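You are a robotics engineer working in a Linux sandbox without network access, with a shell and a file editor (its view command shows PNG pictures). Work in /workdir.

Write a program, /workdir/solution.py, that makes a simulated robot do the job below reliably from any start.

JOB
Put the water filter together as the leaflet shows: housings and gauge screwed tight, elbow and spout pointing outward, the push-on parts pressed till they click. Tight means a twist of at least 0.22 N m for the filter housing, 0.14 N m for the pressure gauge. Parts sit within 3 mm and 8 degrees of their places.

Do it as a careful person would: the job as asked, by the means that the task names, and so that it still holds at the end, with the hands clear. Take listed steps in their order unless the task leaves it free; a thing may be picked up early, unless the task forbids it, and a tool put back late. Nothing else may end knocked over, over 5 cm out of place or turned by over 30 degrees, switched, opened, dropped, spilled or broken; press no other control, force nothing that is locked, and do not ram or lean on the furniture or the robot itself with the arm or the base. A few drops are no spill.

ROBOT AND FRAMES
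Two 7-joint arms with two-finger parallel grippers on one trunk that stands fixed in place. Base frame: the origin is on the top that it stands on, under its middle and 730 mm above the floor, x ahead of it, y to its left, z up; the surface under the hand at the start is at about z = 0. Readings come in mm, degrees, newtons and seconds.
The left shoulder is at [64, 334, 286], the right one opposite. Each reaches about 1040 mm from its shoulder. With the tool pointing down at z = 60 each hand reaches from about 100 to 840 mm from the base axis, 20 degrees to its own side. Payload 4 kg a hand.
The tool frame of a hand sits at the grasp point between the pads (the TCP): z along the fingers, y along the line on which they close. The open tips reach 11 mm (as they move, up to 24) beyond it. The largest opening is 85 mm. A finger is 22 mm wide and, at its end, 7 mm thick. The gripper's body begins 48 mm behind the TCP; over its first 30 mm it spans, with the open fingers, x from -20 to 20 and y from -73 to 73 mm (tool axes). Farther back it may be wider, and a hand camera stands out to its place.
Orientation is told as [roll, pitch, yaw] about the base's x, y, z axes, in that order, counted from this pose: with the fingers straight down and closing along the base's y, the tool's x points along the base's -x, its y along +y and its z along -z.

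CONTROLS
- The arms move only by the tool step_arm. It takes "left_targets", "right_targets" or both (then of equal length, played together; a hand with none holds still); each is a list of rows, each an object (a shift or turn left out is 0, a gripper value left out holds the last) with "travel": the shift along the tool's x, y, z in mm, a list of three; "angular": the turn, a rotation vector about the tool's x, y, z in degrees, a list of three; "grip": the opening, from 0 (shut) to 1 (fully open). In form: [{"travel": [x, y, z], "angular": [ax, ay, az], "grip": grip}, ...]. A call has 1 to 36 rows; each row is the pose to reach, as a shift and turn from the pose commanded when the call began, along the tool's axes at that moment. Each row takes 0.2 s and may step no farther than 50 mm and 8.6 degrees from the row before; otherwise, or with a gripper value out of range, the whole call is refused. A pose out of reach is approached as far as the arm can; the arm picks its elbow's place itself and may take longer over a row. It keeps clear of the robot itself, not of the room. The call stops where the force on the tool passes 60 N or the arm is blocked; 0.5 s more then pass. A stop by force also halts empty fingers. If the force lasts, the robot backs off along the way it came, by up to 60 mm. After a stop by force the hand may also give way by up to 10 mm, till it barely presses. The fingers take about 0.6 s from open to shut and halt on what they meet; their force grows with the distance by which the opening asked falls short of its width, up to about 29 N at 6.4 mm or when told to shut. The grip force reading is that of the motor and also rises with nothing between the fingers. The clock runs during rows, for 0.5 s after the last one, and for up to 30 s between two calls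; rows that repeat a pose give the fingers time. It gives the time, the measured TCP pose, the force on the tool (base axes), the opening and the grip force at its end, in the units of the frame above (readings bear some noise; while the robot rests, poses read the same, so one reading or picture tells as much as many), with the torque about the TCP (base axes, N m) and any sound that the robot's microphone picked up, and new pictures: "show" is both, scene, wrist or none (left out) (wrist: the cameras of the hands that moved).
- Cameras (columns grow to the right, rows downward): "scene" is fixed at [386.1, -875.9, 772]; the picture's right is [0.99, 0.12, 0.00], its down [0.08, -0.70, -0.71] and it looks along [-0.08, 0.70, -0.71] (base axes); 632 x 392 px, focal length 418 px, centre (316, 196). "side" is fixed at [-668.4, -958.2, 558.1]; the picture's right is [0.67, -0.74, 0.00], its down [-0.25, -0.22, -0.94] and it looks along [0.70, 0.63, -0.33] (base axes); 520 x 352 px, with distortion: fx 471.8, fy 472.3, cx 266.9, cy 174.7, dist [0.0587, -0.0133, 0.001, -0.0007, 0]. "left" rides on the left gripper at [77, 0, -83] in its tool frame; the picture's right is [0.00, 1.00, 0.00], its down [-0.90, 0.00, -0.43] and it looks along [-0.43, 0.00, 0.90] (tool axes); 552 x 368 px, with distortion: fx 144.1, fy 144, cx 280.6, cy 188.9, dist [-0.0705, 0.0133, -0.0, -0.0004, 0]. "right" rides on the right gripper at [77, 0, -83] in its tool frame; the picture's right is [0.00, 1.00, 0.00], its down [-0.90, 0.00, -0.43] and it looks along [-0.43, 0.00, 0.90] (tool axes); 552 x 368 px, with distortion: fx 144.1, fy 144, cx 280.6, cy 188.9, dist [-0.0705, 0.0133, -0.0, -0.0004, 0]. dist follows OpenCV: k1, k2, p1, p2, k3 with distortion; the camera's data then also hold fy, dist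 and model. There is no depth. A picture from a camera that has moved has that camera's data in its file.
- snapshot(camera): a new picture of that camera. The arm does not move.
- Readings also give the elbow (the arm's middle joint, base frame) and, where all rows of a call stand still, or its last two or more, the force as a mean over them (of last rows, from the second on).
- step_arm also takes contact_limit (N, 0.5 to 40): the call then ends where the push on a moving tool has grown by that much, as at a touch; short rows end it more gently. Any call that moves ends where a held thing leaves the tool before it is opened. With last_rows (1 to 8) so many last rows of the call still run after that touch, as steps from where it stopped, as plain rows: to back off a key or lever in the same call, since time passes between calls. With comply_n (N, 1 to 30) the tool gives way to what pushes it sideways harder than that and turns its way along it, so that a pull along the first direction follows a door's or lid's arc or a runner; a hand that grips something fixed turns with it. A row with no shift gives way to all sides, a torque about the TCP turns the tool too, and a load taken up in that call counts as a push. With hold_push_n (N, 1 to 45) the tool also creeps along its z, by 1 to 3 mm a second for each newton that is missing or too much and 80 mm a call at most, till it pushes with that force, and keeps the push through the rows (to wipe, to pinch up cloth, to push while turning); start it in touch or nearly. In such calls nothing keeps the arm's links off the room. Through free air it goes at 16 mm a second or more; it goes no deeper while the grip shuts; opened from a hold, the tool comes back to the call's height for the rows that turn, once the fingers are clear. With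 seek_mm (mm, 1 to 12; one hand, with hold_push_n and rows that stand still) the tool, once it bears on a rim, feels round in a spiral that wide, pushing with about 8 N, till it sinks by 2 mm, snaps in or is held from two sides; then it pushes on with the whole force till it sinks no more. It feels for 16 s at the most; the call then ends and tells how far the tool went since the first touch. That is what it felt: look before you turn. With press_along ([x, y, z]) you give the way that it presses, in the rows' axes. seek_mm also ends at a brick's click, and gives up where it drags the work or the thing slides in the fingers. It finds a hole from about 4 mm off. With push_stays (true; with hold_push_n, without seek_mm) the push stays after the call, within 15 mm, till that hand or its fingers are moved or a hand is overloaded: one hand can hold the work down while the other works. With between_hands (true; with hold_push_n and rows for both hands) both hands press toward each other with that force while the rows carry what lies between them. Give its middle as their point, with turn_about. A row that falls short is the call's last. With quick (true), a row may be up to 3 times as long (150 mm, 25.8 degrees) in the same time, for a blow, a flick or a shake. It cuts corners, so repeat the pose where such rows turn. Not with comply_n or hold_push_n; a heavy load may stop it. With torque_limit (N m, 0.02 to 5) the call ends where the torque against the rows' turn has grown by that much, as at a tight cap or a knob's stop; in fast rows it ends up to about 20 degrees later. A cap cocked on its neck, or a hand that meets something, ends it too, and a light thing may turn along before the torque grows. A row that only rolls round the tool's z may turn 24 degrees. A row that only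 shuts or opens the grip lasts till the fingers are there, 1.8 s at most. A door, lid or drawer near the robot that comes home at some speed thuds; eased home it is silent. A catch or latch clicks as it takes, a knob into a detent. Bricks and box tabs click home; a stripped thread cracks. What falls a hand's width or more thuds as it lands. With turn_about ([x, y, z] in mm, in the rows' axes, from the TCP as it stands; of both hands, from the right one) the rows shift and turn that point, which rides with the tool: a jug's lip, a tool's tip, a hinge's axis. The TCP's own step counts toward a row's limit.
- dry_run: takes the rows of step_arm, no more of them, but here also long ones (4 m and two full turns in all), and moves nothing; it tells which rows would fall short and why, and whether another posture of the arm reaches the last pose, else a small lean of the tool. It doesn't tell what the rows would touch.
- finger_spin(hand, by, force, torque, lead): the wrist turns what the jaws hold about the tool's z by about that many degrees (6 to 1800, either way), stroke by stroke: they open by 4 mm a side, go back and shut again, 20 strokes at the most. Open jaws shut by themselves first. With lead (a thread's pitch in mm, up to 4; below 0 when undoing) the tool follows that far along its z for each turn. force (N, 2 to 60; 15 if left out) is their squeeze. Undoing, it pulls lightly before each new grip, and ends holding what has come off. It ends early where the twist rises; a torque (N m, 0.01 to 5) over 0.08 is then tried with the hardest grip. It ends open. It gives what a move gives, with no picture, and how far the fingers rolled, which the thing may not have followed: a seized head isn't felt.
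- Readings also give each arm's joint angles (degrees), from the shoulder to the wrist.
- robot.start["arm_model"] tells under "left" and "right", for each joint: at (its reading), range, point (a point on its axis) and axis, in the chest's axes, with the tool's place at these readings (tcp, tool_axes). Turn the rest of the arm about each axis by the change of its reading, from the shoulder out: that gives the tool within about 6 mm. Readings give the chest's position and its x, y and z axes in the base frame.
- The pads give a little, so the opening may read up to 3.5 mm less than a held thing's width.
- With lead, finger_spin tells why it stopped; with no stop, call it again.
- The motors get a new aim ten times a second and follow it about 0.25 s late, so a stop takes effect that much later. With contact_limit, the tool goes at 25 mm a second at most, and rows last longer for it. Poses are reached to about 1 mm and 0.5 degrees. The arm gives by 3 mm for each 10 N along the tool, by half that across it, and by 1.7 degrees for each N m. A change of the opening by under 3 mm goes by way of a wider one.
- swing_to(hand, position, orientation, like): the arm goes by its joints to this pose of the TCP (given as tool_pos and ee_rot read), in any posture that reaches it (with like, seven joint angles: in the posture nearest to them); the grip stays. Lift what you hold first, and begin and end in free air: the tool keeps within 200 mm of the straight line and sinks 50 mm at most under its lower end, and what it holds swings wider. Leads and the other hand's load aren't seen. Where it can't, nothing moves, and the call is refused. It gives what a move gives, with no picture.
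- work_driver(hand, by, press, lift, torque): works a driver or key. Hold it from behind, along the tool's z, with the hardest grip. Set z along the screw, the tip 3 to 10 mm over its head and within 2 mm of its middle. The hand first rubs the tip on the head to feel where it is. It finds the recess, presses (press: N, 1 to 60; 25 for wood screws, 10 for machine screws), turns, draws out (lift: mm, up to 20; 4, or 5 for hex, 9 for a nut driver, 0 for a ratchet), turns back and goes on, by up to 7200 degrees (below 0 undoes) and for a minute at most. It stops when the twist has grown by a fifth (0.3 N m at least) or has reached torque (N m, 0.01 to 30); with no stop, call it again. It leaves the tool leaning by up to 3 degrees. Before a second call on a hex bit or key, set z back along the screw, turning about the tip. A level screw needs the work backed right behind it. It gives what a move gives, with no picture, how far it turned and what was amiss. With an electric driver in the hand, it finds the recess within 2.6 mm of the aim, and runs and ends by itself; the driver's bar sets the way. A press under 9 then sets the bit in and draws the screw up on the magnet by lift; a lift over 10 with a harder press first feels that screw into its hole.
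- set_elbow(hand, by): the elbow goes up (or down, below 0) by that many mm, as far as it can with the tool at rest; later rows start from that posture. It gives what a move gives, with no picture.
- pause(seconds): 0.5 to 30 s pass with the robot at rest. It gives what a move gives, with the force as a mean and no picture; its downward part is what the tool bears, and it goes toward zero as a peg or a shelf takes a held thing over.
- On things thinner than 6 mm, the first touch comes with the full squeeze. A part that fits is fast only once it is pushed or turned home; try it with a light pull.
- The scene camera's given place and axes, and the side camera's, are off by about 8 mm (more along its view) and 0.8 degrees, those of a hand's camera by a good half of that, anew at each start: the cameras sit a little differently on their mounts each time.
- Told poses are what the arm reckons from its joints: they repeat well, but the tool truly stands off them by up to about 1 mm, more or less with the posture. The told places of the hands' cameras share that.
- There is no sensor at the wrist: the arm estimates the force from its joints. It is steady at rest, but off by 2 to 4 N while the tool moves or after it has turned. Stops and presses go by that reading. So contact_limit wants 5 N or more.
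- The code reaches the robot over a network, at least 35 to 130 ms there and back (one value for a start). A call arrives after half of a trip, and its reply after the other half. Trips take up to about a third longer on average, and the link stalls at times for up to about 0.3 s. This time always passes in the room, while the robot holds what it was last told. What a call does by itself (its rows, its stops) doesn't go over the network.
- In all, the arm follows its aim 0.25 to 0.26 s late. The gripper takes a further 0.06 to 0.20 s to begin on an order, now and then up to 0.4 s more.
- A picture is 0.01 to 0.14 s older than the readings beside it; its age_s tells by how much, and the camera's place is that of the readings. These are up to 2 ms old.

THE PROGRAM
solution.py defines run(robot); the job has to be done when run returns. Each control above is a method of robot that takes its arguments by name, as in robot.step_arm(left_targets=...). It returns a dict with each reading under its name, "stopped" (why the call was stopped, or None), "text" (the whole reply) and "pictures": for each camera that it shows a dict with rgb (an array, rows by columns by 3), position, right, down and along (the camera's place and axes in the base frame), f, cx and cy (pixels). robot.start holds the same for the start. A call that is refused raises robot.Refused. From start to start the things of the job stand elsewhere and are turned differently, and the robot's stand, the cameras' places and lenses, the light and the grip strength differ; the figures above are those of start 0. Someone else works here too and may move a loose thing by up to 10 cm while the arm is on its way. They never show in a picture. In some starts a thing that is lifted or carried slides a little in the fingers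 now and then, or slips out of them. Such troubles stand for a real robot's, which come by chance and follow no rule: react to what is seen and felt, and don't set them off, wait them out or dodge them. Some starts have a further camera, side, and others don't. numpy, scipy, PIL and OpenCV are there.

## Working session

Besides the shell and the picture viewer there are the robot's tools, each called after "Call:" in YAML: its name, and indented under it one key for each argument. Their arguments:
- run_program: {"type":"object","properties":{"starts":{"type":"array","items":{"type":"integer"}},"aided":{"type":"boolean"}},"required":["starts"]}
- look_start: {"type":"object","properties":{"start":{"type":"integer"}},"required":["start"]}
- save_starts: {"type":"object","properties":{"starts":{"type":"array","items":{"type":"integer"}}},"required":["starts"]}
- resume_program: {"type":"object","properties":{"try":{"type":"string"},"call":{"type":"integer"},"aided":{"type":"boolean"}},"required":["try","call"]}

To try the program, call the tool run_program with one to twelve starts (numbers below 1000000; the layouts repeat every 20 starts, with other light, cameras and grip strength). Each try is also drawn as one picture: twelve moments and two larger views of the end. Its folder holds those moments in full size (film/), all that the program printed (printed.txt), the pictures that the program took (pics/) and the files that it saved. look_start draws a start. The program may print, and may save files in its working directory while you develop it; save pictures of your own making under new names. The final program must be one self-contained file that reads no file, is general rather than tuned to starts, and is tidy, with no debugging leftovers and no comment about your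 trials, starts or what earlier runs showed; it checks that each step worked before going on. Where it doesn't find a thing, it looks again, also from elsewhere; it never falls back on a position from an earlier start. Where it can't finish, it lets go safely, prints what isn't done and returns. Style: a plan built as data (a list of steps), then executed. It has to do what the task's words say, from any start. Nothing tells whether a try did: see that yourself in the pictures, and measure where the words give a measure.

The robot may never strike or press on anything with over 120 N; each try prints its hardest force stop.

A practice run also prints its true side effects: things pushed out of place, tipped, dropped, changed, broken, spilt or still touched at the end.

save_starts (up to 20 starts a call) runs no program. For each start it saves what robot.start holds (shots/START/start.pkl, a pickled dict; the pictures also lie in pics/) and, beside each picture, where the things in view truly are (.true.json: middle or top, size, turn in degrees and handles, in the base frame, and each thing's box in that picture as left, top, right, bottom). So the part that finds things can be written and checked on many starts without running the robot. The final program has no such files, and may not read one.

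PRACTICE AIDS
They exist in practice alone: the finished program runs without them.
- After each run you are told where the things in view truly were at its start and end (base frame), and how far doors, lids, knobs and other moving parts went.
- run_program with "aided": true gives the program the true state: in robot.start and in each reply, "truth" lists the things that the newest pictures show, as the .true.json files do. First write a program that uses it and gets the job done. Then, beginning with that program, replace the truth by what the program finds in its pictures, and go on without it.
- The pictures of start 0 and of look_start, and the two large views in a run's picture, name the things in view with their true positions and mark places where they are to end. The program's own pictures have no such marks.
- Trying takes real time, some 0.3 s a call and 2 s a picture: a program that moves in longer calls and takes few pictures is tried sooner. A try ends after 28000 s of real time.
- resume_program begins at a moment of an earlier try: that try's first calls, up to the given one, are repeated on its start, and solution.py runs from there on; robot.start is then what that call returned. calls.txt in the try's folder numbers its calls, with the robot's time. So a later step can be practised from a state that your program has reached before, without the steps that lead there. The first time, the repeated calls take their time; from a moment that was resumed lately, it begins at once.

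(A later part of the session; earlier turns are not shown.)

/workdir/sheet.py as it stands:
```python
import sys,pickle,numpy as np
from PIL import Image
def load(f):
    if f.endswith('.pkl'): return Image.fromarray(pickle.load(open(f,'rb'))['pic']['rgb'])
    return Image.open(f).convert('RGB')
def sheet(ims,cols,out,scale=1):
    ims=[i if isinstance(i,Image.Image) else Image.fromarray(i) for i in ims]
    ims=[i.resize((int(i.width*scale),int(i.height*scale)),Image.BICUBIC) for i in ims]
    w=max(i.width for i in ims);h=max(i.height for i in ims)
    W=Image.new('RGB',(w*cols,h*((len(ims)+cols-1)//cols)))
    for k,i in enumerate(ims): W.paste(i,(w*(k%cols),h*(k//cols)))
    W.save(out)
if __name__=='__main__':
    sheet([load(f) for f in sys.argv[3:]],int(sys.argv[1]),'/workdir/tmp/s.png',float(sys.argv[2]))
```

```bash
cd /workdir && cat src/50_arms.py src/60_grasps.py src/40_table.py b_full.py
```

```text
# ---------------------------------------------------------------- the arms

SHORTEST_SPAN, LONGEST_SPAN = 252, 715      # from shoulder to wrist
CLEAR_HEIGHT = 178                          # above all the parts


class Trouble(Exception):
    """Something did not work as planned."""


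class DeadEnd(Trouble):
    """Trying again would do harm."""


def tool_pose(point, yaw, lean=0):
    """The fingers down at a point, the camera towards yaw and the wrist leaning that way."""
    return shift(*point) @ turn(z=yaw) @ turn(y=lean) @ turn(x=180)


class Hand:
    def __init__(self, robot, side):
        self.robot, self.side = robot, side
        self.sounds = []
        self.held = None    # a Part, with its pose in the tool's frame
        self.grasp = None
        self.released = None    # its pose and its load when it last let go
        self.unreached = []
        self.note(robot.start)
        model = robot.start["arm_model"][side]
        points = np.array([*model["point"], model["tcp"]])
        self.shoulder = robot.start["chest position"] + points[0] * (1, 1, 0)
        self.upper_arm, self.forearm, self.length = np.linalg.norm(np.diff(points[1::2], axis=0), axis=1)
        self.sense = np.sign(model["axis"][0][2])
        self.camera = Camera(robot.start["pictures"][side], self.pose)

    def note(self, reply):
        pose = shift(*reply[self.side + "_tool_pos"])
        pose[:3, :3] = Rotation.from_euler("xyz", reply[self.side + "_ee_rot"], degrees=True).as_matrix()
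        self.pose = pose @ FINGERS_DOWN
        self.width = reply[self.side + "_gripper_width"]
        self.sounds += re.findall("snap|pop|crack", str(reply.get("heard")))
        return reply

    def view(self, picture):
        return View(picture, self.camera, self.pose, self.width)

    def look(self):
        return self.view(self.robot.snapshot(camera=self.side)["pictures"][self.side])

    def wrist(self, pose):
        """From the shoulder to the wrist."""
        return pose[:3, 3] - self.length * pose[:3, 2] - self.shoulder

    def stance(self, pose):
        """The arm's bearing and level reach, and the tool's roll, pitch and side lean in the arm's plane."""
        x, y, _ = self.wrist(pose)
        bearing = np.degrees(np.arctan2(y, x))
        local = turn(z=-bearing) @ pose @ turn(x=180)
        pitch, aside, roll = Rotation.from_matrix(local[:3, :3]).as_euler("YXZ", degrees=True)
        return bearing, np.hypot(x, y), roll, pitch, aside

    def passes(self, wrists):
        """How near the arm comes to the other arm's column with its wrist at these offsets from the shoulder."""
        way, column = wrists[..., :2], np.array([0, -2 * self.shoulder[1]])
        along = np.clip(way @ column / ((way ** 2).sum(-1) + 1), 0, 1)
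        return np.linalg.norm(way * along[..., None] - column, axis=-1)

    def reaches(self, pose):
        wrist = self.wrist(pose)
        return (SHORTEST_SPAN < np.linalg.norm(wrist) < LONGEST_SPAN and self.passes(wrist) > 140
                and wrist[0] > -3 * abs(wrist[1]))

    def posture(self, pose):
        """Joint angles near those that reach a pose with the elbow up."""
        bearing, out, roll, pitch, _ = self.stance(pose)
        a, b, rise = self.upper_arm, self.forearm, self.wrist(pose)[2]
        bend = np.arccos(np.clip((out ** 2 + rise ** 2 - a * a - b * b) / (2 * a * b), -1, 1))
        lift = np.arctan2(out, rise) - np.arctan2(b * np.sin(bend), a + b * np.cos(bend))
        lift, bend = np.degrees([lift, bend])
        return [self.sense * bearing, lift, 0, bend, 0, 180 + pitch - lift - bend, self.sense * roll]

    def spot(self, bearing, out, height, roll):
        point = carry(turn(z=bearing), (out, 0, height)) + self.shoulder * (1, 1, 0)
        return tool_pose(point, bearing + roll)

    def swing(self, goal):
        angles = Rotation.from_matrix((goal @ FINGERS_DOWN)[:3, :3]).as_euler("xyz", degrees=True)
        self.note(self.robot.swing_to(hand=self.side, position=goal[:3, 3].tolist(), orientation=angles.tolist(),
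                                      like=list(map(float, self.posture(goal)))))
        self.check_load()

    def route(self, goal, pull):
        """Poses near the straight line but round the arm's own column, drawn up and towards the shoulder by pull."""
        (a, out_a, roll_a, *_), (b, out_b, roll_b, *_) = self.stance(self.pose), self.stance(goal)
        heights, sweep = (self.pose[2, 3], goal[2, 3]), np.radians(abs(b - a)) + 0.01
        for share in np.linspace(0, 1, max(int(abs(b - a) / 45), pull > 0) + 2)[1:-1]:
            out = np.sin(sweep) / (np.sin(share * sweep) / out_b + np.sin(sweep - share * sweep) / out_a)
            bearing, height, roll = np.dot([(a, b), heights, (roll_a, roll_b)], (1 - share, share))
            yield self.spot(bearing, max(min(out, 560) * (sweep < 3) - pull, 260), height + 15 + pull / 2, roll)
        yield goal

    def travel(self, goal):
        """Through free air."""
        for pull in (0, 70, 140):
            self.rise()
            with suppress(self.robot.Refused):
                for pose in self.route(goal, pull):
                    self.swing(pose)
                break
        self.check_at(goal)

    def check_at(self, goal):
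        if np.linalg.norm((self.pose - goal)[:3, 3]) > 4 or angle_between(self.pose, goal) > 4:
            self.unreached.append(goal)
            raise Trouble(f"the {self.side} hand did not get where it was sent")

    def play(self, rows, **options):
        reply = self.note(self.robot.step_arm(**{self.side + "_targets": rows}, **options))
        self.check_load()
        return reply

    def move(self, goal, pace=45, width=None, **options):
        """In a straight line, by pace mm a row."""
        way = inverse(self.pose) @ goal
        travel, angular = way[:3, 3], rotation_vector(way)
        count = min(int(max(np.linalg.norm(travel) / pace, np.linalg.norm(angular) / 8)) + 1, 36)
        grip = {} if width is None else {"grip": min(width / 85, 1)}
        return self.play([{"travel": (k * travel).tolist(), "angular": (k * angular).tolist(), **grip}
                          for k in np.linspace(0, 1, count + 1)[1:]], **options)

    def lift(self, height, **options):
        return self.move(shift(z=height) @ self.pose, **options)

    def grip(self, width):
        self.play([{"grip": min(width / 85, 1)}])

    def press(self, force, **options):
        """Straight down."""
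        return self.play([{"travel": [0, 0, 0]}] * 6, hold_push_n=force, press_along=(-self.pose[2, :3]).tolist(),
                         **options)

    def load(self):
        """The pose of the held part in the room."""
        return self.pose @ self.held.pose

    def tips(self):
        """The lowest edge of the finger tips."""
        return carry(self.pose, (np.copysign(11, -self.pose[2, 0]), 0, tip_reach(self.width)))

    def check_load(self):
        if self.held and abs(self.width - self.grasp.width(self.held.kind)) > 4.5:
            kind, self.held = self.held.kind, None
            raise Trouble(f"the {kind.name} is not in the fingers")

    def rise(self):
        """Straight up, till the fingers and their load are above all the parts, however the hand turns."""
        below = max(np.linalg.norm(self.held.pose[:3, 3]) if self.held else 0, 20)
        if self.pose[2, 3] - below < CLEAR_HEIGHT - 5:
            self.lift(CLEAR_HEIGHT + below - self.pose[2, 3])

    def perch(self):
        """A pose out of the other arm's way."""
        return self.spot(55 * np.sign(self.shoulder[1]), 250, 480, 0)

    def parked(self):
        return np.linalg.norm((self.perch() - self.pose)[:3, 3]) < 10

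    def park(self):
        if not self.parked():
            self.travel(self.perch())


# ---------------------------------------------------------------- choosing grasps

LEANS = 0, 4, -4, 8, -8, 15, -15, 22, -22, 30, -30
SIDE_LEANS = -55, -65, -78, -135, 46, 60, 78, 130       # for a part that has fallen over
SPIN_STEP = 10


@dataclass(frozen=True)
class Grasp:
    """How a part sits in a hand; twist is the camera's bearing from the part's arm, if it has one."""
    hand: Hand
    lean: float
    twist: float

    def side_hold(self, kind):
        """How far the tips reach beyond a part's axis, and the heights on it between which they lie."""
        slope = np.radians(abs(self.lean))
        beyond = min(kind.width / 2 - 1.2 - 11 * abs(np.cos(slope)), kind.height / 14 + 1, 7)
        span = 2 * (11 * np.sin(slope) + beyond * abs(np.cos(slope)))
        if kind.height > 50:
            low = 0.53 * kind.height - span / 2
        elif abs(self.lean) < 90:
            low = 1
        else:
            low = max(section.top for section in BODIES[kind].sections if section.top - section.bottom > 5) - 1 - span
        return beyond, low, low + span

    def width(self, kind):
        if self.lean not in SIDE_LEANS:
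            return kind.width
        _, low, high = self.side_hold(kind)
        return max(2 * section.radius for section in BODIES[kind].sections if section.top > low and section.bottom < high)

    def tool(self, part, spin):
        """The tool's pose on a part, spun about the part's axis.  A leaning pad takes it nearer its low corner."""
        kind = part.kind
        if self.lean in SIDE_LEANS:
            beyond, low, high = self.side_hold(kind)
            aside, tips = 0, (low + high) / 2
        else:
            aside, beyond = 0.16 * self.lean, 0
            tips = max(kind.grip, 0.4 - part.pose[2, 3])
            tips += (11 - abs(aside)) * np.sin(np.radians(abs(self.lean))) * (kind.grip > 0)
        return (part.pose @ tool_pose(tips * UP, spin + self.twist, self.lean)
                @ shift(-aside, 0, beyond - tip_reach(self.width(kind))))


def grasps_for(part, hands):
    leans, twists = LEANS, (-20, 0, 20, 160, 180, 200)
    if part.lying():
        upward = np.degrees(np.arctan2(part.pose[2, 1], part.pose[2, 0]))
        leans, twists = LEANS + SIDE_LEANS, (upward, upward + 180)
    return [Grasp(*choice) for choice in product(hands, leans, twists if part.kind.arm else (0,))]


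@dataclass
class Approach:
    """The best way to bring a grasp to a place; from that spin the hand can turn clockwise by sweep."""
    cost: float
    spin: float
    sweep: float = 0


def approaches(part, grasps, obstacles, unknown, play, turning=False):
    """The approach of each grasp that can reach a part, with the fingers open by play beyond it.

    unknown(points) tells which points lie in space that has not been seen to be free.
    """
    kind, place = part.kind, part.middle()
    near = [shape for shape in obstacles if clearance([shape], place[None])[0] < 300]
    top = carry(part.pose, circle(8)[0] * kind.radius + kind.height * UP)

    def cost(grasp, spin):
        hand, tool = grasp.hand, grasp.tool(part, spin)
        lean = tilt(tool @ FINGERS_DOWN)
        if part.lying() and lean > 53:
            return np.inf
        if not (hand.reaches(tool) and hand.reaches(shift(z=CLEAR_HEIGHT - part.pose[2, 3]) @ tool)):
            return np.inf
        points = carry(tool, hand_points(kind.width + play))
        room = clearance(near, points).min()
        if room < (4 if turning else 2) or lean + tilt(part.pose) > 35 and points[:, 2].min() < 0.5:
            return np.inf
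        blind = hidden(near, (tool @ hand.camera.mount)[:3, 3] + 30 * UP, top).mean()
        _, _, roll, _, aside = hand.stance(tool)
        cramped = max(220 - hand.passes(hand.wrist(tool)), 0) / 30 + 3 * (abs(roll) + 1.5 * abs(aside) > 160)
        failed = sum(4 + 12 * (abs(wrap(heading(pose) - heading(tool))) < 35)
                     for pose in hand.unreached if apart(pose, tool) < 40)
        return (20 / min(room, 20) + 3 * blind + min(40 * unknown(points).mean(), 5) + cramped + failed
                + (lean / 18) ** 2 + (aside / 20) ** 2 + (roll / 200) ** 2)

    found = {}
    spins = -np.arange(0, 360, kind.period or SPIN_STEP)
    for grasp in grasps:
        costs = np.array([cost(grasp, spin) for spin in spins])
        ways = [Approach(c, spin) for c, spin in zip(costs, spins)]
        if turning:
            rolls = [grasp.hand.stance(grasp.tool(part, spin))[2] for spin in spins]
            ways = [Approach(np.roll(costs, -i)[:n + 1].max() + 25 / n, spins[i], n * SPIN_STEP)
                    for i, n in product(range(len(spins)), range(3, 25)) if n * SPIN_STEP - 205 < rolls[i] < 172]
        best = min(ways, key=lambda way: way.cost)
        if np.isfinite(best.cost):
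            found[grasp] = best
    return found


def best_grasp(source, target):
    """The cheapest grasp that both sets of approaches have, with its cost."""
    shared = [(source[grasp].cost + target[grasp].cost, grasp) for grasp in source if grasp in target]
    return min(shared, key=lambda found: found[0], default=(np.inf, None))


# ---------------------------------------------------------------- the table

def learn_colours(views, base):
    """Takes a camera's white from the base's plate and its wood colour from the table around it."""
    def tones_at(points):
        seen = [(view, view.project(carry(base, points))) for view in views]
        return np.vstack([sample(view.tones(), pixels)[view.shows(pixels)] for view, pixels in seen])

    camera = views[0].camera
    plate = tones_at(lattice(range(-125, 126, 5), range(-60, 61, 5), [PLATE]).reshape(-1, 3))
    around = lattice(range(-260, 261, 8), range(-200, 201, 8), [0]).reshape(-1, 3)
    camera.white = np.median(plate[plate[:, 0] >= np.percentile(plate[:, 0], 40)], 0)
    camera.wood = np.median(tones_at(around[(abs(around[:, :2]) > (160, 95)).any(1)]), 0) - camera.white


def bare_wood(view):
    """1 where a picture shows the table's wood."""
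    colour, wood = (view.tones() - view.camera.white)[..., 1:], view.camera.wood[1:]
    along, across = colour @ wood / (wood @ wood), colour @ (-wood[1], wood[0]) / (wood @ wood)
    return cv2.medianBlur(((along > 0.5) & (along < 1.7) & (abs(across) < 0.25)).astype(np.float32), 5)


class Table:
    """A map of the table that tells for each cell how high a thing on it may be."""
    CELL, UNKNOWN = 10, 200

    def __init__(self):
        self.grid = lattice(range(-350, 1050, self.CELL), range(-1300, 1300, self.CELL), [0])[:, :, 0]
        self.heights = np.full(self.grid.shape[:2], self.UNKNOWN, np.float32)

    def at(self, layer, points):
        """The values of a map layer under points."""
        cells = np.round((points[..., :2] - self.grid[0, 0, :2]) / self.CELL).astype(int)
        cells = np.clip(cells, 0, np.array(layer.shape) - 1)
        return layer[cells[..., 0], cells[..., 1]]

    def distance(self, point):
        return np.linalg.norm(self.grid[..., :2] - point[:2], axis=2)

    def clearance(self, shapes):
        return clearance(shapes, self.grid.reshape(-1, 3)).reshape(self.heights.shape)

    def hull(self, points):
        """True for the cells that lie between some points."""
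        cells = np.round((np.array(points)[:, 1::-1] - self.grid[0, 0, 1::-1]) / self.CELL).astype(np.int32)
        return cv2.fillConvexPoly(np.zeros(self.heights.shape, np.uint8), cv2.convexHull(cells), 1) > 0

    def sight(self, view, height, steepness):
        """1 where a view shows the cells from well above, fading to 0 at that slope of its rays."""
        points = self.grid + height * UP
        ray = view.pose[:3, 3] - points
        slope = np.hypot(ray[..., 0], ray[..., 1]) / np.maximum(ray[..., 2], 1)
        return view.shows(view.project(points)) * np.clip(2 * (steepness - slope), 0, 1)

    def take_in(self, view):
        """The air is free wherever the wood shows through it."""
        wood = bare_wood(view)
        for height in range(0, self.UNKNOWN, 25):
            free = (sample(wood, view.project(self.grid + height * UP)) > 0.9) & (self.sight(view, height, 2) > 0)
            self.heights[free] = np.minimum(self.heights[free], height)

    def margin(self):
        """How far each cell lies inside the open table; small things on it don't count."""
        patches, _ = ndimage.label(ndimage.binary_opening(self.heights == 0, np.ones((3, 3))))
        top = patches == 1 + np.bincount(patches.ravel(), minlength=2)[1:].argmax()
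        top = ndimage.binary_fill_holes(ndimage.binary_closing(top, iterations=3))
        return ndimage.distance_transform_edt(top) * self.CELL


import copy as _cp, os as _os, traceback as _tb
np.set_printoptions(suppress=True,precision=1,linewidth=200)
_T=open('trace.txt','w');_R=[None];_N=[0]
def _say(*a): print(f'[{_R[0].n}|{_R[0].last["clock"]:.0f}]',*a,file=_T,flush=True)
def _six(M): return np.r_[M[:3,3],rotation_vector(M)]
def _p(M): return np.r_[M[:3,3],heading(M)]
def _wrap(owner,name,after=None,before=None):
    f=getattr(owner,name) if owner else globals()[name]
    def g(*a,**k):
        b=before(*a,**k) if before else None
        r=f(*a,**k)
        if after: after(r,b,*a,**k)
        return r
    if owner: setattr(owner,name,g)
    else: globals()[name]=g
_A=[];_Lk=[]
_wrap(None,'align',lambda r,b,*a,**k:_A.append(r))
_wrap(None,'likeness',lambda r,b,*a,**k:_Lk.append(r[0][0]))
_wrap(None,'choose',lambda r,b,bench,step:_say('CHOOSE',PLAN.index(step),step.kind.name,_d(r[0])[1:],r[1] and (r[1].hand.side,'lean',r[1].lean,'tw',round(r[1].twist),'yaw',round(r[2])),'via',None if r[3] is None else _p(r[3])))
_wrap(Bench,'follow',lambda r,b,s,part,view:_say(' follow',r,_p(part.pose)-b,'sup %.2f like %.2f'%(_A[-1][1],_Lk[-1])),lambda s,part,view:_p(part.pose))
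_wrap(Bench,'follow_base',lambda r,b,s,*a:_say(' base',r,_p(s.base)-b,'sup %.2f'%_A[-1][1]),lambda s,*a:_p(s.base))
_wrap(Bench,'find_again',None,lambda s,parts,*a:_say(' LOST',[(p.kind.name,_p(p.pose)) for p in parts],'sup %.2f like %.2f'%(_A[-1][1],_Lk[-1])))
_wrap(None,'measure_load',lambda r,b,hand,*a:_say(' load',_six(inverse(b)@hand.held.pose),'sup %.2f %.2f'%(_A[-2][1],_A[-1][1]),_A[-1][0]),lambda hand,*a:hand.held.pose)
_wrap(Hand,'press',lambda r,b,s,f,**k:_say(' press',f,'seek' if k else '',b,'->',s.load()[:3,3] if s.held else s.pose[:3,3],r.get('heard') or '',(r['stopped'] or '')[30:70]),lambda s,*a,**k:s.load()[:3,3] if s.held else s.pose[:3,3])
_wrap(None,'stroke',lambda r,b,hand,axis,angle,*a,**k:k and _say(' stroke',angle,round(r[0]),r[1],'F',_R[0].last[hand.side+'_force'],'T',_R[0].last[hand.side+'_ft_torque'][2],_R[0].last.get('heard') or ''))
_wrap(None,'check_seated',lambda r,b,*a:_say(' seated',_A[-2][0],'sup %.2f %.2f'%(_A[-2][1],_A[-1][1]),a[1].sounds))
_wrap(None,'peck',lambda r,b,hand,aim:_say(' peck',(_R[0].n-b[0])//3,'caught %.1f'%b[1],'found',(hand.pose-aim)[:2,3],hand.sounds),lambda hand,aim:(_R[0].n,hand.load()[2,3]))
_wrap(None,'put_on',lambda r,b,hand,*a:_say(' on',hand.load()[:3,3],hand.sounds))
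_wrap(None,'press_till_click',lambda r,b,hand,*a:_say(' click',_R[0].n-b,hand.sounds),lambda *a:_R[0].n)
_wrap(None,'back_off',None,lambda bench:[bench.robot.snapshot(camera=c) for c in ('left','right','scene')])
_wrap(Trouble,'__init__',None,lambda s,*a:_say('TROUBLE',*a))
class _Pk(_pk.Pickler):
    def persistent_id(s,o):
        if isinstance(o,Proxy): return ('robot',)
        if isinstance(o,Kind) and o in KINDS: return ('kind',KINDS.index(o))
        if isinstance(o,Step): return ('step',PLAN.index(o))
        if isinstance(o,type) and globals().get(o.__name__) is o and o.__name__!='Counter': return ('cls',o.__name__)
class _Up(_pk.Unpickler):
    def persistent_load(s,p): return _R[0] if p[0]=='robot' else KINDS[p[1]] if p[0]=='kind' else PLAN[p[1]] if p[0]=='step' else globals()[p[1]]
def _save(bench,step):
    _say('STEP',PLAN.index(step),step.kind.name,'real',round(_tm.time()-_R[0]._t))
    with open(f'state_{_R[0].n}.pkl','wb') as f: _Pk(f,2).dump(bench.__dict__)
_wrap(None,'carry_out',None,_save)
_run=run
def run(robot):
    global PLAN
    _R[0]=robot=Proxy(robot)
    if RESUME:
        st=_pk.load(open(_os.path.dirname(RESUME)+'/log.pkl','rb'))[2]
        if 'arm_model' not in st: st=_pk.load(open('/workdir/shots/0/start.pkl','rb'))
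        robot.start={**st,**{k:v for k,v in robot.pause(seconds=0.5).items() if k!='pictures'}}
        def set_up(s):
            s.__dict__.update(_Up(open(RESUME,'rb')).load())
            for h in s.hands: h.sounds=[];h.note(robot.start)
        Bench.set_up=set_up
    try: _run(robot)
    except Exception: print(_tb.format_exc()[-350:])
    print('real',round(_tm.time()-robot._t))
_wrap(None,'screw_tight',lambda r,b,hand,*a:_say(' tight',r,hand.sounds))
_wrap(None,'ease_over',lambda r,b,bench,hand,*a:_say(' ease',(inverse(b)@hand.pose)[:3,3],'tilt %.1f'%tilt(hand.load()),_A[-1][0],'sup %.2f'%_A[-1][1]),lambda bench,hand,*a:hand.pose)

def _d(p): return (p.kind.name.split()[-1],*p.middle().round().astype(int).tolist(),round(tilt(p.pose)))
_wrap(Bench,'survey',lambda r,b,s,views:_say("SURVEY",len(views),'missing',[k.name for k in s.missing()],[_d(p)[:3] for p in s.loose]))
_wrap(Bench,'search',lambda r,b,s,kind,views,*a:_say("SEARCH",kind.name,len(views),[_d(p) for p in s.loose if p not in b]),lambda s,*a:list(s.loose))
_wrap(Bench,'guesses',lambda r,b,s,kind,views:_say(" guess",len(views),[('%.2f'%f,*_d(p)[1:]) for f,p in r[:3]]))
_wrap(None,'aim_offset',lambda r,b,*a:r.any() and _say(' top',r,'sup %.2f'%_A[-1][1]))
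_wrap(Bench,'look_further',lambda r,b,s,v,*a:_say(' look',_p(v[-1].holder)))
_wrap(None,'stand_down',lambda r,b,bench,hand,pose:_say(' stood',_d(Part(hand.released[1].kind,hand.released[0]@hand.released[1].pose))))

_wrap(None,'base_goal',lambda r,b,bench:_say('GOAL',(r-bench.base)[:2,3]))
_wrap(None,'move_aside',lambda r,b,*a:_say('ASIDE',b,r),lambda bench,part,*a:_d(part))
_wrap(None,'roll_clear',lambda r,b,bench,part:_say('ROLL',b,r,_d(part)),lambda bench,part:_d(part))
_wrap(None,'place_base',None,lambda bench:_save(bench,PLAN[0]))
```

```bash
cd /workdir && cat src/30_vision.py dv.py calls.py tr.sh
```

```text
# ---------------------------------------------------------------- pictures

OPPONENT = np.array([[0.33, 0.34, 0.33], [1, -1, 0], [0.5, 0.5, -1]], np.float32)


class Camera:
    """What is learnt about one camera: its place on its mount and its colour cast."""

    def __init__(self, picture, holder=np.eye(4)):
        told = shift(*picture["position"])
        axes = np.array([picture["right"], picture["down"], picture["along"]]).T
        told[:3, :3] = Rotation.from_matrix(axes).as_matrix()
        self.mount = inverse(holder) @ told
        self.white = self.wood = None


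class View:
    """One picture.  For a hand's camera, holder is the tool's pose and width its opening."""

    def __init__(self, picture, camera, holder=np.eye(4), width=None):
        self.camera, self.holder = camera, holder
        self.rgb = np.asarray(picture["rgb"])
        self.image = self.rgb.astype(np.float32) @ OPPONENT.T
        self.focal = np.array([picture["f"], picture.get("fy", picture["f"])])
        self.centre = np.array([picture["cx"], picture["cy"]])
        self.distortion = np.array(picture.get("dist", np.zeros(5)), float)
        self.size = np.array(self.rgb.shape[1::-1])
        self.open = self.open_pixels(width)
        self.memory = {}

    @property
    def pose(self):
        return self.holder @ self.camera.mount

    def pixels(self, local):
        """Pixels of points given in the camera's frame; those behind it land outside."""
        xy = np.clip(local[..., :2] / np.maximum(local[..., 2:], 1e-3), -4, 4)
        x, y = xy[..., 0], xy[..., 1]
        k1, k2, p1, p2, k3 = self.distortion
        r = x * x + y * y
        gain = 1 + r * (k1 + r * (k2 + r * k3))
        gain = np.where(r > 2, np.maximum(gain, 0.8), gain)
        bent = np.stack([x * gain + 2 * p1 * x * y + p2 * (r + 2 * x * x),
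                         y * gain + p1 * (r + 2 * y * y) + 2 * p2 * x * y], -1)
        return bent * self.focal + self.centre

    def project(self, points):
        return self.pixels(carry(inverse(self.pose), points))

    def rays(self, pixels):
        """Unit rays through pixels, in the camera's frame."""
        lens = np.array([[self.focal[0], 0, self.centre[0]], [0, self.focal[1], self.centre[1]], [0, 0, 1]])
        flat = cv2.undistortPoints(np.asarray(pixels, float).reshape(-1, 1, 2), lens, self.distortion)
        return unit(np.c_[flat[:, 0], np.ones(len(flat))])

    def open_pixels(self, width):
        """1 where the camera's own gripper is not in the way."""
        if width is None:
            return np.ones(self.rgb.shape[:2], np.float32)
        grid = lattice(np.arange(0.5, self.size[0], 2), np.arange(0.5, self.size[1], 2))
        mount = self.camera.mount
        covered = hidden(gripper_blocks(width), mount[:3, 3], carry(mount, 400 * self.rays(grid)))
        covered = ndimage.binary_dilation(covered.reshape(grid.shape[:2]).T)
        return cv2.resize(1 - covered.astype(np.float32), tuple(map(int, self.size)))

    def shows(self, pixels, border=3):
        inside = ((pixels > border) & (pixels < self.size - 1 - border)).all(-1)
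        return inside & (sample(self.open, pixels) > 0.9)

    def tones(self):
        """Per pixel, as logarithms: brightness, red over green, green over blue."""
        r, g, b = np.log(cv2.GaussianBlur(self.rgb.astype(np.float32), (0, 0), 0.5) + 12).transpose(2, 0, 1)
        return np.dstack([(r + g) / 2, r - g, g - b])


def sample(image, pixels, how=cv2.INTER_LINEAR):
    grid = np.clip(pixels, -99, 9999).astype(np.float32)
    if grid.ndim == 2:
        return cv2.remap(image, grid[None], None, how)[0]
    return cv2.remap(image, grid, None, how)


# ---------------------------------------------------------------- fitting models to edges

def find_edges(view, local, tangents, reach):
    """For model points in the camera's frame: the nearest strong edge across each, its normal and weight."""
    at = view.pixels(local)
    along = unit(view.pixels(local + 0.2 * tangents) - at)
    normal = np.c_[-along[:, 1], along[:, 0]]
    steps = np.arange(-reach - 1, reach + 1.01, 0.25)
    lines = at[:, None] + steps[:, None] * normal[:, None]
    profile = sum(w * sample(view.image, lines + k * along[:, None], cv2.INTER_CUBIC)
                  for k, w in ((-1, 0.25), (0, 0.5), (1, 0.25)))
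    slope = np.linalg.norm(profile[:, 6:] - profile[:, :-6], axis=2) / 1.5
    before, here, after, steps = slope[:, :-2], slope[:, 1:-1], slope[:, 2:], steps[4:-4]
    peak = (here >= before) & (here > after) & (here > 4)
    best = np.arange(len(at)), np.argmax(peak * np.sqrt(here) * np.exp(-(steps / reach) ** 2), 1)
    fine = (before[best] - after[best]) / (before[best] - 2 * here[best] + after[best] - 1e-6)
    offset = steps[best[1]] + 0.125 * np.clip(fine, -2, 2)
    return at + offset[:, None] * normal, normal, peak[best] * np.minimum(here[best] / 20, 1)


def visible_outline(view, shapes, in_camera, others):
    """The edge points that a view can show; others are (shapes, pose) that may stand in the way."""
    points, tangents = outline(shapes, inverse(in_camera)[:3, 3])
    seen = view.shows(view.pixels(carry(in_camera, points)))
    in_room = carry(view.pose @ in_camera, points)
    for other, pose in others:
        seen &= ~hidden(other, view.pose[:3, 3], in_room, pose)
    return points[seen], tangents[seen]


def align(views, shapes, placed, spread, reaches, others=(), start=None):
    """Finds the numbers p for which the model, at placed(p, view) in each camera's frame, lies on edges.

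    spread tells how far each number may be from 0.  Returns p and the share of the outline that edges bear out.
    """
    spread = np.asarray(spread, float)
    free = np.flatnonzero(spread)
    p = np.zeros(len(spread)) if start is None else np.array(start, float)
    for reach in reaches:
        errors, slopes, weights = [], [], []
        for view in views:
            now = placed(p, view)
            points, tangents = visible_outline(view, shapes, now, others)
            if len(points) < 5:
                continue
            found, normal, weight = find_edges(view, carry(now, points), tangents @ now[:3, :3].T, reach)
            poses = [now] + [placed(p + 0.02 * np.eye(len(p))[i], view) for i in free]
            off = ((view.pixels(np.array([carry(pose, points) for pose in poses])) - found) * normal).sum(2)
            errors.append(off[0])
            slopes.append((off[1:] - off[0]).T / 0.02)
            weights.append(weight)
        if not errors:
            return p, 0.0
        errors, slopes, weights = np.concatenate(errors), np.vstack(slopes), np.concatenate(weights)
        step, prior = np.zeros(len(free)), spread[free] ** -2
        for k in range(10):
            w = 0.3 * weights / (max(0.4, 0.5 * reach * 0.7 ** k) ** 2 + (errors + slopes @ step) ** 2)
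            step = -np.linalg.solve(slopes.T @ (slopes * w[:, None]) + np.diag(prior),
                                    slopes.T @ (w * errors) + prior * p[free])
        p[free] += step
    return p, float(np.mean(np.sqrt(weights) * np.exp(-((errors + slopes @ step) / 0.9) ** 2)))


def fit(views, shapes, pose, spread, reaches=(4, 3, 2, 2), others=()):
    """Refines a pose; spread holds the play along and about the model's own axes."""
    p, support = align(views, shapes, lambda p, view: inverse(view.pose) @ pose @ nudge(p), spread, reaches, others)
    return pose @ nudge(p), support


def base_pattern(yaw, cell):
    """The base from above, in the tones of View.tones with white at 0."""
    span = np.arange(-168, 169, cell)
    x, y, _ = np.moveaxis(carry(turn(z=-yaw), lattice(span, span, [0])[:, :, 0]), 2, 0)
    pattern = np.full(x.shape + (3,), (-0.4, 0.25, 0.45), np.float32)
    pattern[(abs(x) < 140) & (abs(y) < 75)] = 0
    spots = [(s, 24, (-0.5, -0.04, -0.04)) for s in STATIONS]
    spots += [(INLET, 12, (-0.8, 0, 0)), (FLOW, 12, (-0.6, 0, 0))]
    spots += [(PRESSURE, 12, (-0.6, 0.25, 0.8)), (OUTLET, 12, (-0.6, 0.25, 0.8))]
    for (u, v), radius, tone in spots:
        pattern[np.hypot(x - u, y - v) < radius] = tone
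    for u, tone in ((0, (-0.9, 0, 0)), (85, (-0.5, -0.4, 0.3))):
        pattern[(abs(x - u) < 25) & (abs(y + 7) < 6)] = tone
    used = (abs(x) < 152) & (abs(y) < 87)
    return cv2.GaussianBlur(pattern, (0, 0), 1), used.astype(np.float32)


def spot_base(view, near=None, cell=5):
    """The pose at which a view shows the base, and how well its edges bear that out."""
    if near is None:
        spans, yaws = (np.arange(-250, 1050, cell), np.arange(-1150, 1150, cell)), range(0, 360, 6)
    else:
        spans, yaws = near[:2, 3:] + np.arange(-240, 241, cell), heading(near) + np.arange(-45, 46, 3)
    grid = lattice(*spans, [PLATE + 3])[:, :, 0]
    pixels = view.project(grid)
    shown = view.shows(pixels)
    if not shown.any():
        return near, 0
    above = cv2.GaussianBlur(sample(view.tones(), pixels), (0, 0), 1)
    above[~shown] = np.median(above[shown], 0)
    gain = np.float32([1, 2, 1.5])
    above = (above - above.mean((0, 1))) * gain
    guesses, fits = [], []
    for yaw in yaws:
        pattern, used = base_pattern(yaw, cell)
        pattern = (pattern - pattern[used > 0].mean(0)) * used[..., None] * gain
        match = sum(cv2.filter2D(above[..., k], -1, pattern[..., k]) for k in range(3))
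        power = cv2.filter2D((above ** 2).sum(2), -1, used)
        power -= (cv2.filter2D(above, -1, used) ** 2).sum(2) / used.sum()
        match /= np.sqrt(np.maximum(power, 0) + 0.03 * used.sum())
        at = np.unravel_index(match.argmax(), match.shape)
        guesses.append((match[at], *grid[at][:2], yaw))
    for _, x, y, yaw in sorted(guesses)[-4:]:
        pose, support = fit([view], BASE, shift(x, y) @ turn(z=yaw), (15, 15, 8, 1, 1, 5), (5, 4, 3, 2, 2))
        in_camera = inverse(view.pose) @ pose
        whole = len(outline(BASE, inverse(in_camera)[:3, 3])[0])
        fits.append((pose, support * np.sqrt(len(visible_outline(view, BASE, in_camera, ())[0]) / whole)))
    return max(fits, key=lambda found: found[1])


def find_base(views):
    """The base's pose in the view that shows it best, or None."""
    pose, support = max(map(spot_base, views), key=lambda found: found[1])
    return upright(pose) if support > 0.36 else None


def calibrate(camera, views, base):
    """Corrects a camera's mount from its views of the base; returns the base's pose and the edges' support."""
    def placed(p, view):
        return inverse(view.pose @ nudge(p[:6])) @ base @ nudge(p[6:])

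    def misfit(p):
        corners = lattice((-140, 140), (-75, 75), [PLATE])
        gaps = [carry(placed(p, view), corners) - carry(inverse(view.pose) @ pose, corners)
                for view, pose, support in spotted if support > 0.36]
        return np.r_[np.ravel(gaps), p / np.maximum(spread, 0.01)]

    spread = (6, 6, 6, 0.6, 0.6, 0.6, 20, 20, 0, 0, 0, 5)
    spotted = [(view, *spot_base(view, base)) for view in views]
    p, support = align(views, BASE, placed, spread, (4, 3, 2, 2), start=optimize.least_squares(misfit, np.zeros(12)).x)
    camera.mount = camera.mount @ nudge(p[:6])
    return base @ nudge(p[6:]), support


import pickle,json,glob,time,sys
from core import *
from sheet import sheet
np.set_printoptions(suppress=True,linewidth=200,precision=2)
def start(s): return pickle.load(open(f'/workdir/shots/{s}/start.pkl','rb'))
def toolpose(d,h):
    T=shift(*d[h+'_tool_pos']);T[:3,:3]=Rotation.from_euler('xyz',d[h+'_ee_rot'],degrees=True).as_matrix();return T@FINGERS_DOWN
def start_views(d):
    V={}
    for n,p in d['pictures'].items():
        if n in('left','right'): T=toolpose(d,n);V[n]=View(p,Camera(p,T),T,d[n+'_gripper_width'])
        else: V[n]=View(p,Camera(p))
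    return V
def truth(s):
    seen={}
    for f in glob.glob(f'/workdir/shots/{s}/pics/*.true.json'):
        for t in json.load(open(f))['things']: seen[(t['name'],tuple(t['centre']))]=t
    return list(seen.values())
def draw(v,sh,T,k=3,crop=None,im=None,col=(255,0,255)):
    if im is None: im=cv2.resize(v.rgb,None,fx=k,fy=k,interpolation=cv2.INTER_CUBIC)
    C=inverse(v.pose)@T;P,_=outline(sh,inverse(C)[:3,3]);uv0=v.pixels(carry(C,P));uv=(uv0+.5)*k-.5
    for p in np.clip(uv[v.shows(uv0)],-99,9999): cv2.circle(im,(int(round(p[0])),int(round(p[1]))),1 if k>1 else 0,col,-1)
    if crop:
        c=(uv.min(0)+uv.max(0))/2;im=cv2.getRectSubPix(im,(crop,crop),(float(round(c[0])),float(round(c[1]))))
    return im
def log(run):
    f=open(sorted(glob.glob(f'/workdir/runs/{run}/log.pkl'))[-1],'rb');L=[]
    while True:
        try: e=pickle.load(f)
        except Exception: return L
        for p in (e[2].get('pictures') or {}).values(): p['rgb']=cv2.imdecode(p['rgb'],-1)
        L.append(e)
def log_views(L,cams=None):
    st=L[0][2];V=start_views(st);cams=cams or {n:v.camera for n,v in V.items()};out=[];last=st
    for i,(name,kw,r,t) in enumerate(L):
        if 'clock' in r: last=r
        for n,p in (r.get('pictures') or {}).items():
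            v=View(p,cams[n],toolpose(last,n),last[n+'_gripper_width']) if n in('left','right') else View(p,cams[n]);v.name=n;v.i=i;v.truth=r.get('truth');out.append(v)
    return out
def data():
    D=pickle.load(open('/workdir/tmp/data.pkl','rb'))
    for d in D.values():
        for v in d['views']: v.image=None;v.memory={}
    return D
def wake(d):
    for v in d['views']: v.image=v.rgb.astype(np.float32)@OPPONENT.T
import core as _core, re
class _Up(pickle.Unpickler):
    def persistent_load(s,p): return None if p[0]=='robot' else KINDS[p[1]] if p[0]=='kind' else PLAN[p[1]] if p[0]=='step' else getattr(_core,p[1])
def state(run,n=None):
    fs=sorted(glob.glob(f'/workdir/runs/{run}/state_*.pkl'),key=lambda f:int(f.split('_')[-1][:-4]))
    if n is not None: fs=[f for f in fs if int(f.split('_')[-1][:-4])<=n][-1:]
    b=Bench.__new__(Bench);b.__dict__.update(_Up(open(fs[0],'rb')).load());return b
def view_at(L,i,b):
    j=i
    while 'clock' not in L[j][2] or 'left_tool_pos' not in L[j][2]: j-=1
    last=L[j][2];n=L[i][1]['camera'];h=[h for h in b.hands if h.side==n][0]
    v=View(L[i][2]['pictures'][n],h.camera,toolpose(last,n),last[n+'_gripper_width']);v.name=n;v.i=i;return v
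def trace(run):
    return [(int(m[1]),m[2]) for m in (re.match(r'\[(\d+)\|\d+\] +(.*)',l) for l in open(f'/workdir/runs/{run}/trace.txt')) if m]
def rect(v,centre,size=60,px=400,up=(0,0,1)):
    """undistorted view aimed at centre; returns image, projector"""
    e=v.pose[:3,3];z=unit(centre-e);x=unit(np.cross(v.pose[:3,1],z));y=np.cross(z,x);d=np.linalg.norm(centre-e)
    g=(np.arange(px)-px/2)*size/px
    P=centre+g[None,:,None]*x+g[:,None,None]*y
    im=sample(v.rgb,v.project(P),cv2.INTER_CUBIC)
    def pr(Q):
        r=Q-e;return np.c_[r@x,r@y]/(r@z)[:,None]*d*px/size+px/2
    return im,pr
def over(v,shapes,T,centre,size=70,px=400,col=(255,0,255),gamma=1,both=False):
    im,pr=rect(v,centre,size,px)
    if gamma!=1: im=(255*(im/255.)**gamma).astype(np.uint8)
    im0=im.copy()
    P,_=outline(shapes,carry(inverse(T),v.pose[:3,3]))
    for p in pr(carry(T,P)): cv2.circle(im,(int(round(p[0])),int(round(p[1]))),1,col,-1)
    return (im0,im) if both else im
class Replay:
    class Refused(Exception): pass
    class End(Exception): pass
    def __init__(s,L,end=9999): s.L=L;s.start=L[0][2];s.n=0;s.end=end
    def __getattr__(s,name):
        def f(**kw):
            s.n+=1
            if s.n>s.end or s.L[s.n][0]!=name: raise s.End()
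            return s.L[s.n][2]
        return f
def mapim(b,k=3):
    t=b.table;m=t.margin();im=np.dstack([255-t.heights*1.2]*3).astype(np.uint8);im[m>0,2]//=2;im[m>140,0]//=2
    im=cv2.resize(im,None,fx=k,fy=k,interpolation=0)
    P=lambda p:tuple(((np.array(p[:2])-t.grid[0,0,:2])/10*k+k/2).astype(int)[::-1].tolist())
    for p in b.loose: cv2.circle(im,P(p.pose[:3,3]),4,(255,0,0),-1)
    cv2.polylines(im,[np.array([P(p) for p in carry(b.base,[(-140,-75,0),(140,-75,0),(140,75,0),(-140,75,0)])])],True,(0,0,255))
    return np.ascontiguousarray(im[::-1,::-1])
def views_of(run,a,z,b=None):
    L=log(run);b=b or state(run,max(z,min(int(f.split('_')[-1][:-4]) for f in glob.glob(f'runs/{run}/state_*.pkl'))))
    return b,[view_at(L,i,b) for i in range(a,z+1) if L[i][0]=='snapshot' and L[i][1]['camera'] in('left','right')]
def txt(im,s): cv2.putText(im,str(s),(3,15),0,.5,(255,0,0),1);return im
def save(rows): cv2.imwrite('tmp/a.png',np.vstack([np.hstack(r) for r in rows])[...,::-1])
from dv import *
L=log(sys.argv[1])
for a in sys.argv[2:]:
  a,b=map(int,a.split('-'))
  for i in range(a,min(b+1,len(L))):
    n,kw,r,t=L[i]
    if n=='snapshot': print(i,'snap',kw['camera']);continue
    if 'refused' in r: print(i,n,r);continue
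    h='left' if 'left_targets' in kw or kw.get('hand')=='left' else 'right'
    print(i,h[0],n[:5],' '.join(f'{k[:4]}={v}' for k,v in kw.items() if k in('contact_limit','hold_push_n','seek_mm','torque_limit','comply_n')),r.get(h+'_tool_pos'),r.get(h+'_ee_rot'),'F',r.get(h+'_force'),'T',r.get(h+'_ft_torque')[2],'w',r.get(h+'_gripper_width'),r.get('heard') or '',(r.get('stopped') or '')[11:80])
#!/bin/bash
awk "/STEP $2 /{f=1} /STEP $3 /{f=0} f" runs/$1/trace.txt | grep -v "follow True${4}" | cut -c1-150
```

```bash
cd /workdir && sed -n 100,249p src/10_geometry.py; sed -n 272,286p src/70_bench.py
```

```text
class Cylinder:
    def __init__(self, radius, bottom, top, place=np.eye(4), rims="both", sides=True, solid=True):
        self.radius, self.bottom, self.top = radius, bottom, top
        self.place, self.sides, self.solid = place, sides, solid
        self.rims = {"both": (bottom, top), "top": (top,), "bottom": (bottom,), "none": ()}[rims]

    def edges(self, eye):
        ring, along = circle(int(12 + 1.5 * self.radius))
        points = [ring * self.radius + z * UP for z in self.rims]
        tangents = [along] * len(points)
        if self.sides:
            towards = np.arctan2(eye[1], eye[0])
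            aside = np.arccos(self.radius / max(np.hypot(*eye[:2]), self.radius))
            heights = np.linspace(self.bottom, self.top, int(4 + (self.top - self.bottom) / 5))[1:-1]
            for a in (towards - aside, towards + aside):
                points.append(lattice([self.radius * np.cos(a)], [self.radius * np.sin(a)], heights)[0, 0])
                tangents.append(np.tile(UP, (len(heights), 1)))
        return np.vstack(points), np.vstack(tangents)

    def hides(self, eye, points):
        ray = points - eye + 1e-9
        a, b = (ray[:, :2] ** 2).sum(1), ray[:, :2] @ eye[:2]
        square = b * b - a * (eye[:2] @ eye[:2] - (self.radius - SKIN) ** 2)
        root = np.sqrt(np.maximum(square, 0))
        ends = (np.array([[self.bottom + SKIN], [self.top - SKIN]]) - eye[2]) / ray[:, 2]
        enter = np.maximum((-b - root) / a, ends.min(0))
        leave = np.minimum((-b + root) / a, ends.max(0))
        return (enter < leave) & (enter < 1) & (leave > 0)

    def gaps(self, points):
        return np.hypot(points[:, 0], points[:, 1]) - self.radius, points[:, 2] - self.top


class Block:
    def __init__(self, low, high, place=np.eye(4), top_only=False, solid=True):
        self.low, self.high = np.array(low, float), np.array(high, float)
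        self.place, self.solid = place, solid
        points, tangents = [], []
        for axis in range(2 if top_only else 3):
            spans = [(0, 1), (0, 1), (1,) if top_only else (0, 1)]
            spans[axis] = np.linspace(0.1, 0.9, int(4 + (high[axis] - low[axis]) / 9))
            points.append(self.low + lattice(*spans).reshape(-1, 3) * (self.high - self.low))
            tangents.append(np.tile(np.eye(3)[axis], (len(points[-1]), 1)))
        self.lines = np.vstack(points), np.vstack(tangents)

    def edges(self, eye):
        return self.lines

    def hides(self, eye, points):
        ray = points - eye + 1e-9
        ends = np.stack([(self.low + SKIN - eye) / ray, (self.high - SKIN - eye) / ray])
        enter, leave = ends.min(0).max(1), ends.max(0).min(1)
        return (enter < leave) & (enter < 1) & (leave > 0)

    def gaps(self, points):
        beyond = np.maximum(np.maximum(self.low - points, points - self.high), 0)
        return np.hypot(beyond[:, 0], beyond[:, 1]), points[:, 2] - self.high[2]


class Hoop:
    """A ring of round cord."""
    place, solid = np.eye(4), False

    def __init__(self, radius, cord):
        self.radius, self.cord = radius, cord

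    def edges(self, eye):
        ring, along = circle(48)
        core = ring * self.radius + self.cord * UP
        aside = self.cord * unit(np.cross(along, core - eye))
        return np.vstack([core + aside, core - aside]), np.vstack([along, along])


def rim(radius, height, place=np.eye(4)):
    """A circle drawn on a level face."""
    return Cylinder(radius, height - 1, height, place, "top", sides=False, solid=False)


def hidden(shapes, eye, points, pose=np.eye(4)):
    behind = np.zeros(len(points), bool)
    for shape in shapes:
        if shape.solid:
            back = inverse(pose @ shape.place)
            behind |= shape.hides(carry(back, eye), carry(back, points))
    return behind


def clearance(shapes, points):
    """How far each point is from the nearest of some standing shapes."""
    nearest = np.full(len(points), 999.0)
    for shape in shapes:
        gaps = shape.gaps(carry(inverse(shape.place), points))
        nearest = np.minimum(nearest, np.hypot(*np.maximum(gaps, 0)))
    return nearest


def outline(shapes, eye):
    """The visible edge points of a model and their tangents, all in the model's frame."""
    points, tangents = [], []
    for shape in shapes:
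        p, t = shape.edges(carry(inverse(shape.place), eye))
        points.append(carry(shape.place, p))
        tangents.append(t @ shape.place[:3, :3].T)
    points, tangents = np.vstack(points), np.vstack(tangents)
    seen = ~hidden(shapes, eye, points)
    return points[seen], tangents[seen]


# ---------------------------------------------------------------- the gripper

FINGERS_DOWN = np.diag([-1.0, 1.0, -1.0, 1.0])


def tip_reach(width):
    """How far the finger tips reach beyond the TCP at this opening."""
    return np.sqrt(57 ** 2 - (width / 2 - 5) ** 2) - 32.5


def gripper_blocks(width):
    tip, half = tip_reach(width), width / 2
    blocks = [Block((-20, -40, -100), (20, 40, -48))]
    for side in (turn(), turn(z=180)):
        blocks += [Block((-11, half, tip - 38), (11, half + 7.5, tip), side),
                   Block((-8, half + 7, tip - 38), (8, half + 14, tip - 6), side),
                   Block((-17, half - 2, tip - 54), (17, half + 34, tip - 38), side),
                   Block((-19.5, max(half - 16, 0), -52), (19.5, 47 + 0.31 * width, tip - 54), side),
                   Block((-15, 20, -90), (15, 62 + 0.12 * width, -52), side)]
    return blocks


WRIST_BLOCKS = [Block((-55, -15, -118), (-28, 15, -82)),     # box on the back
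                Block((64, -14, -114), (101, 14, -82)),      # hand camera
                Block((30, -45, -175), (86, 45, -135)),      # sensor head
                Block((-42, -42, -300), (42, 42, -200)),     # wrist
                Block((-38, -16, -200), (38, 16, -100)),     # the round body, as three blocks
                Block((-16, -38, -200), (16, 38, -100)),
                Block((-28, -28, -200), (28, 28, -100))]


@lru_cache
def hand_points(width):
    """Points on the edges and undersides of the hand, in the tool's frame."""
    points = []
    for block in gripper_blocks(width) + WRIST_BLOCKS:
        spans = [np.linspace(a, b, int((b - a) / 8) + 2) for a, b in zip(block.low[:2], block.high[:2])]
        points.append(carry(block.place, np.vstack([block.lines[0], lattice(*spans, block.high[2:]).reshape(-1, 3)])))
    return np.vstack(points)


    def follow_base(self, view, hand):
        """Measures the base anew; tells whether it is still about where it was."""
        others = self.screens() + ([(Part(hand.held.kind, hand.load()).bulk(), np.eye(4))] if hand.held else [])
        before = self.base
        pose, support = fit([view], BASE, before, (3, 3, 0, 0, 0, 1), others=others)
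        for offset in ((0, 0), (-100, 100), (-100, -100), (100, 0)):
            if support < 0.36:
                self.send(hand, self.above(hand, before[:2, 3] + offset, 330, hand.stance(hand.pose)[2]))
                pose, support = spot_base(hand.look(), before)
        if support < 0.36:
            raise Trouble("the filter base is not where it was")
        self.base = upright(pose)
        return apart(before, pose) < 6 and abs(wrap(heading(pose) - heading(before))) < 3
```

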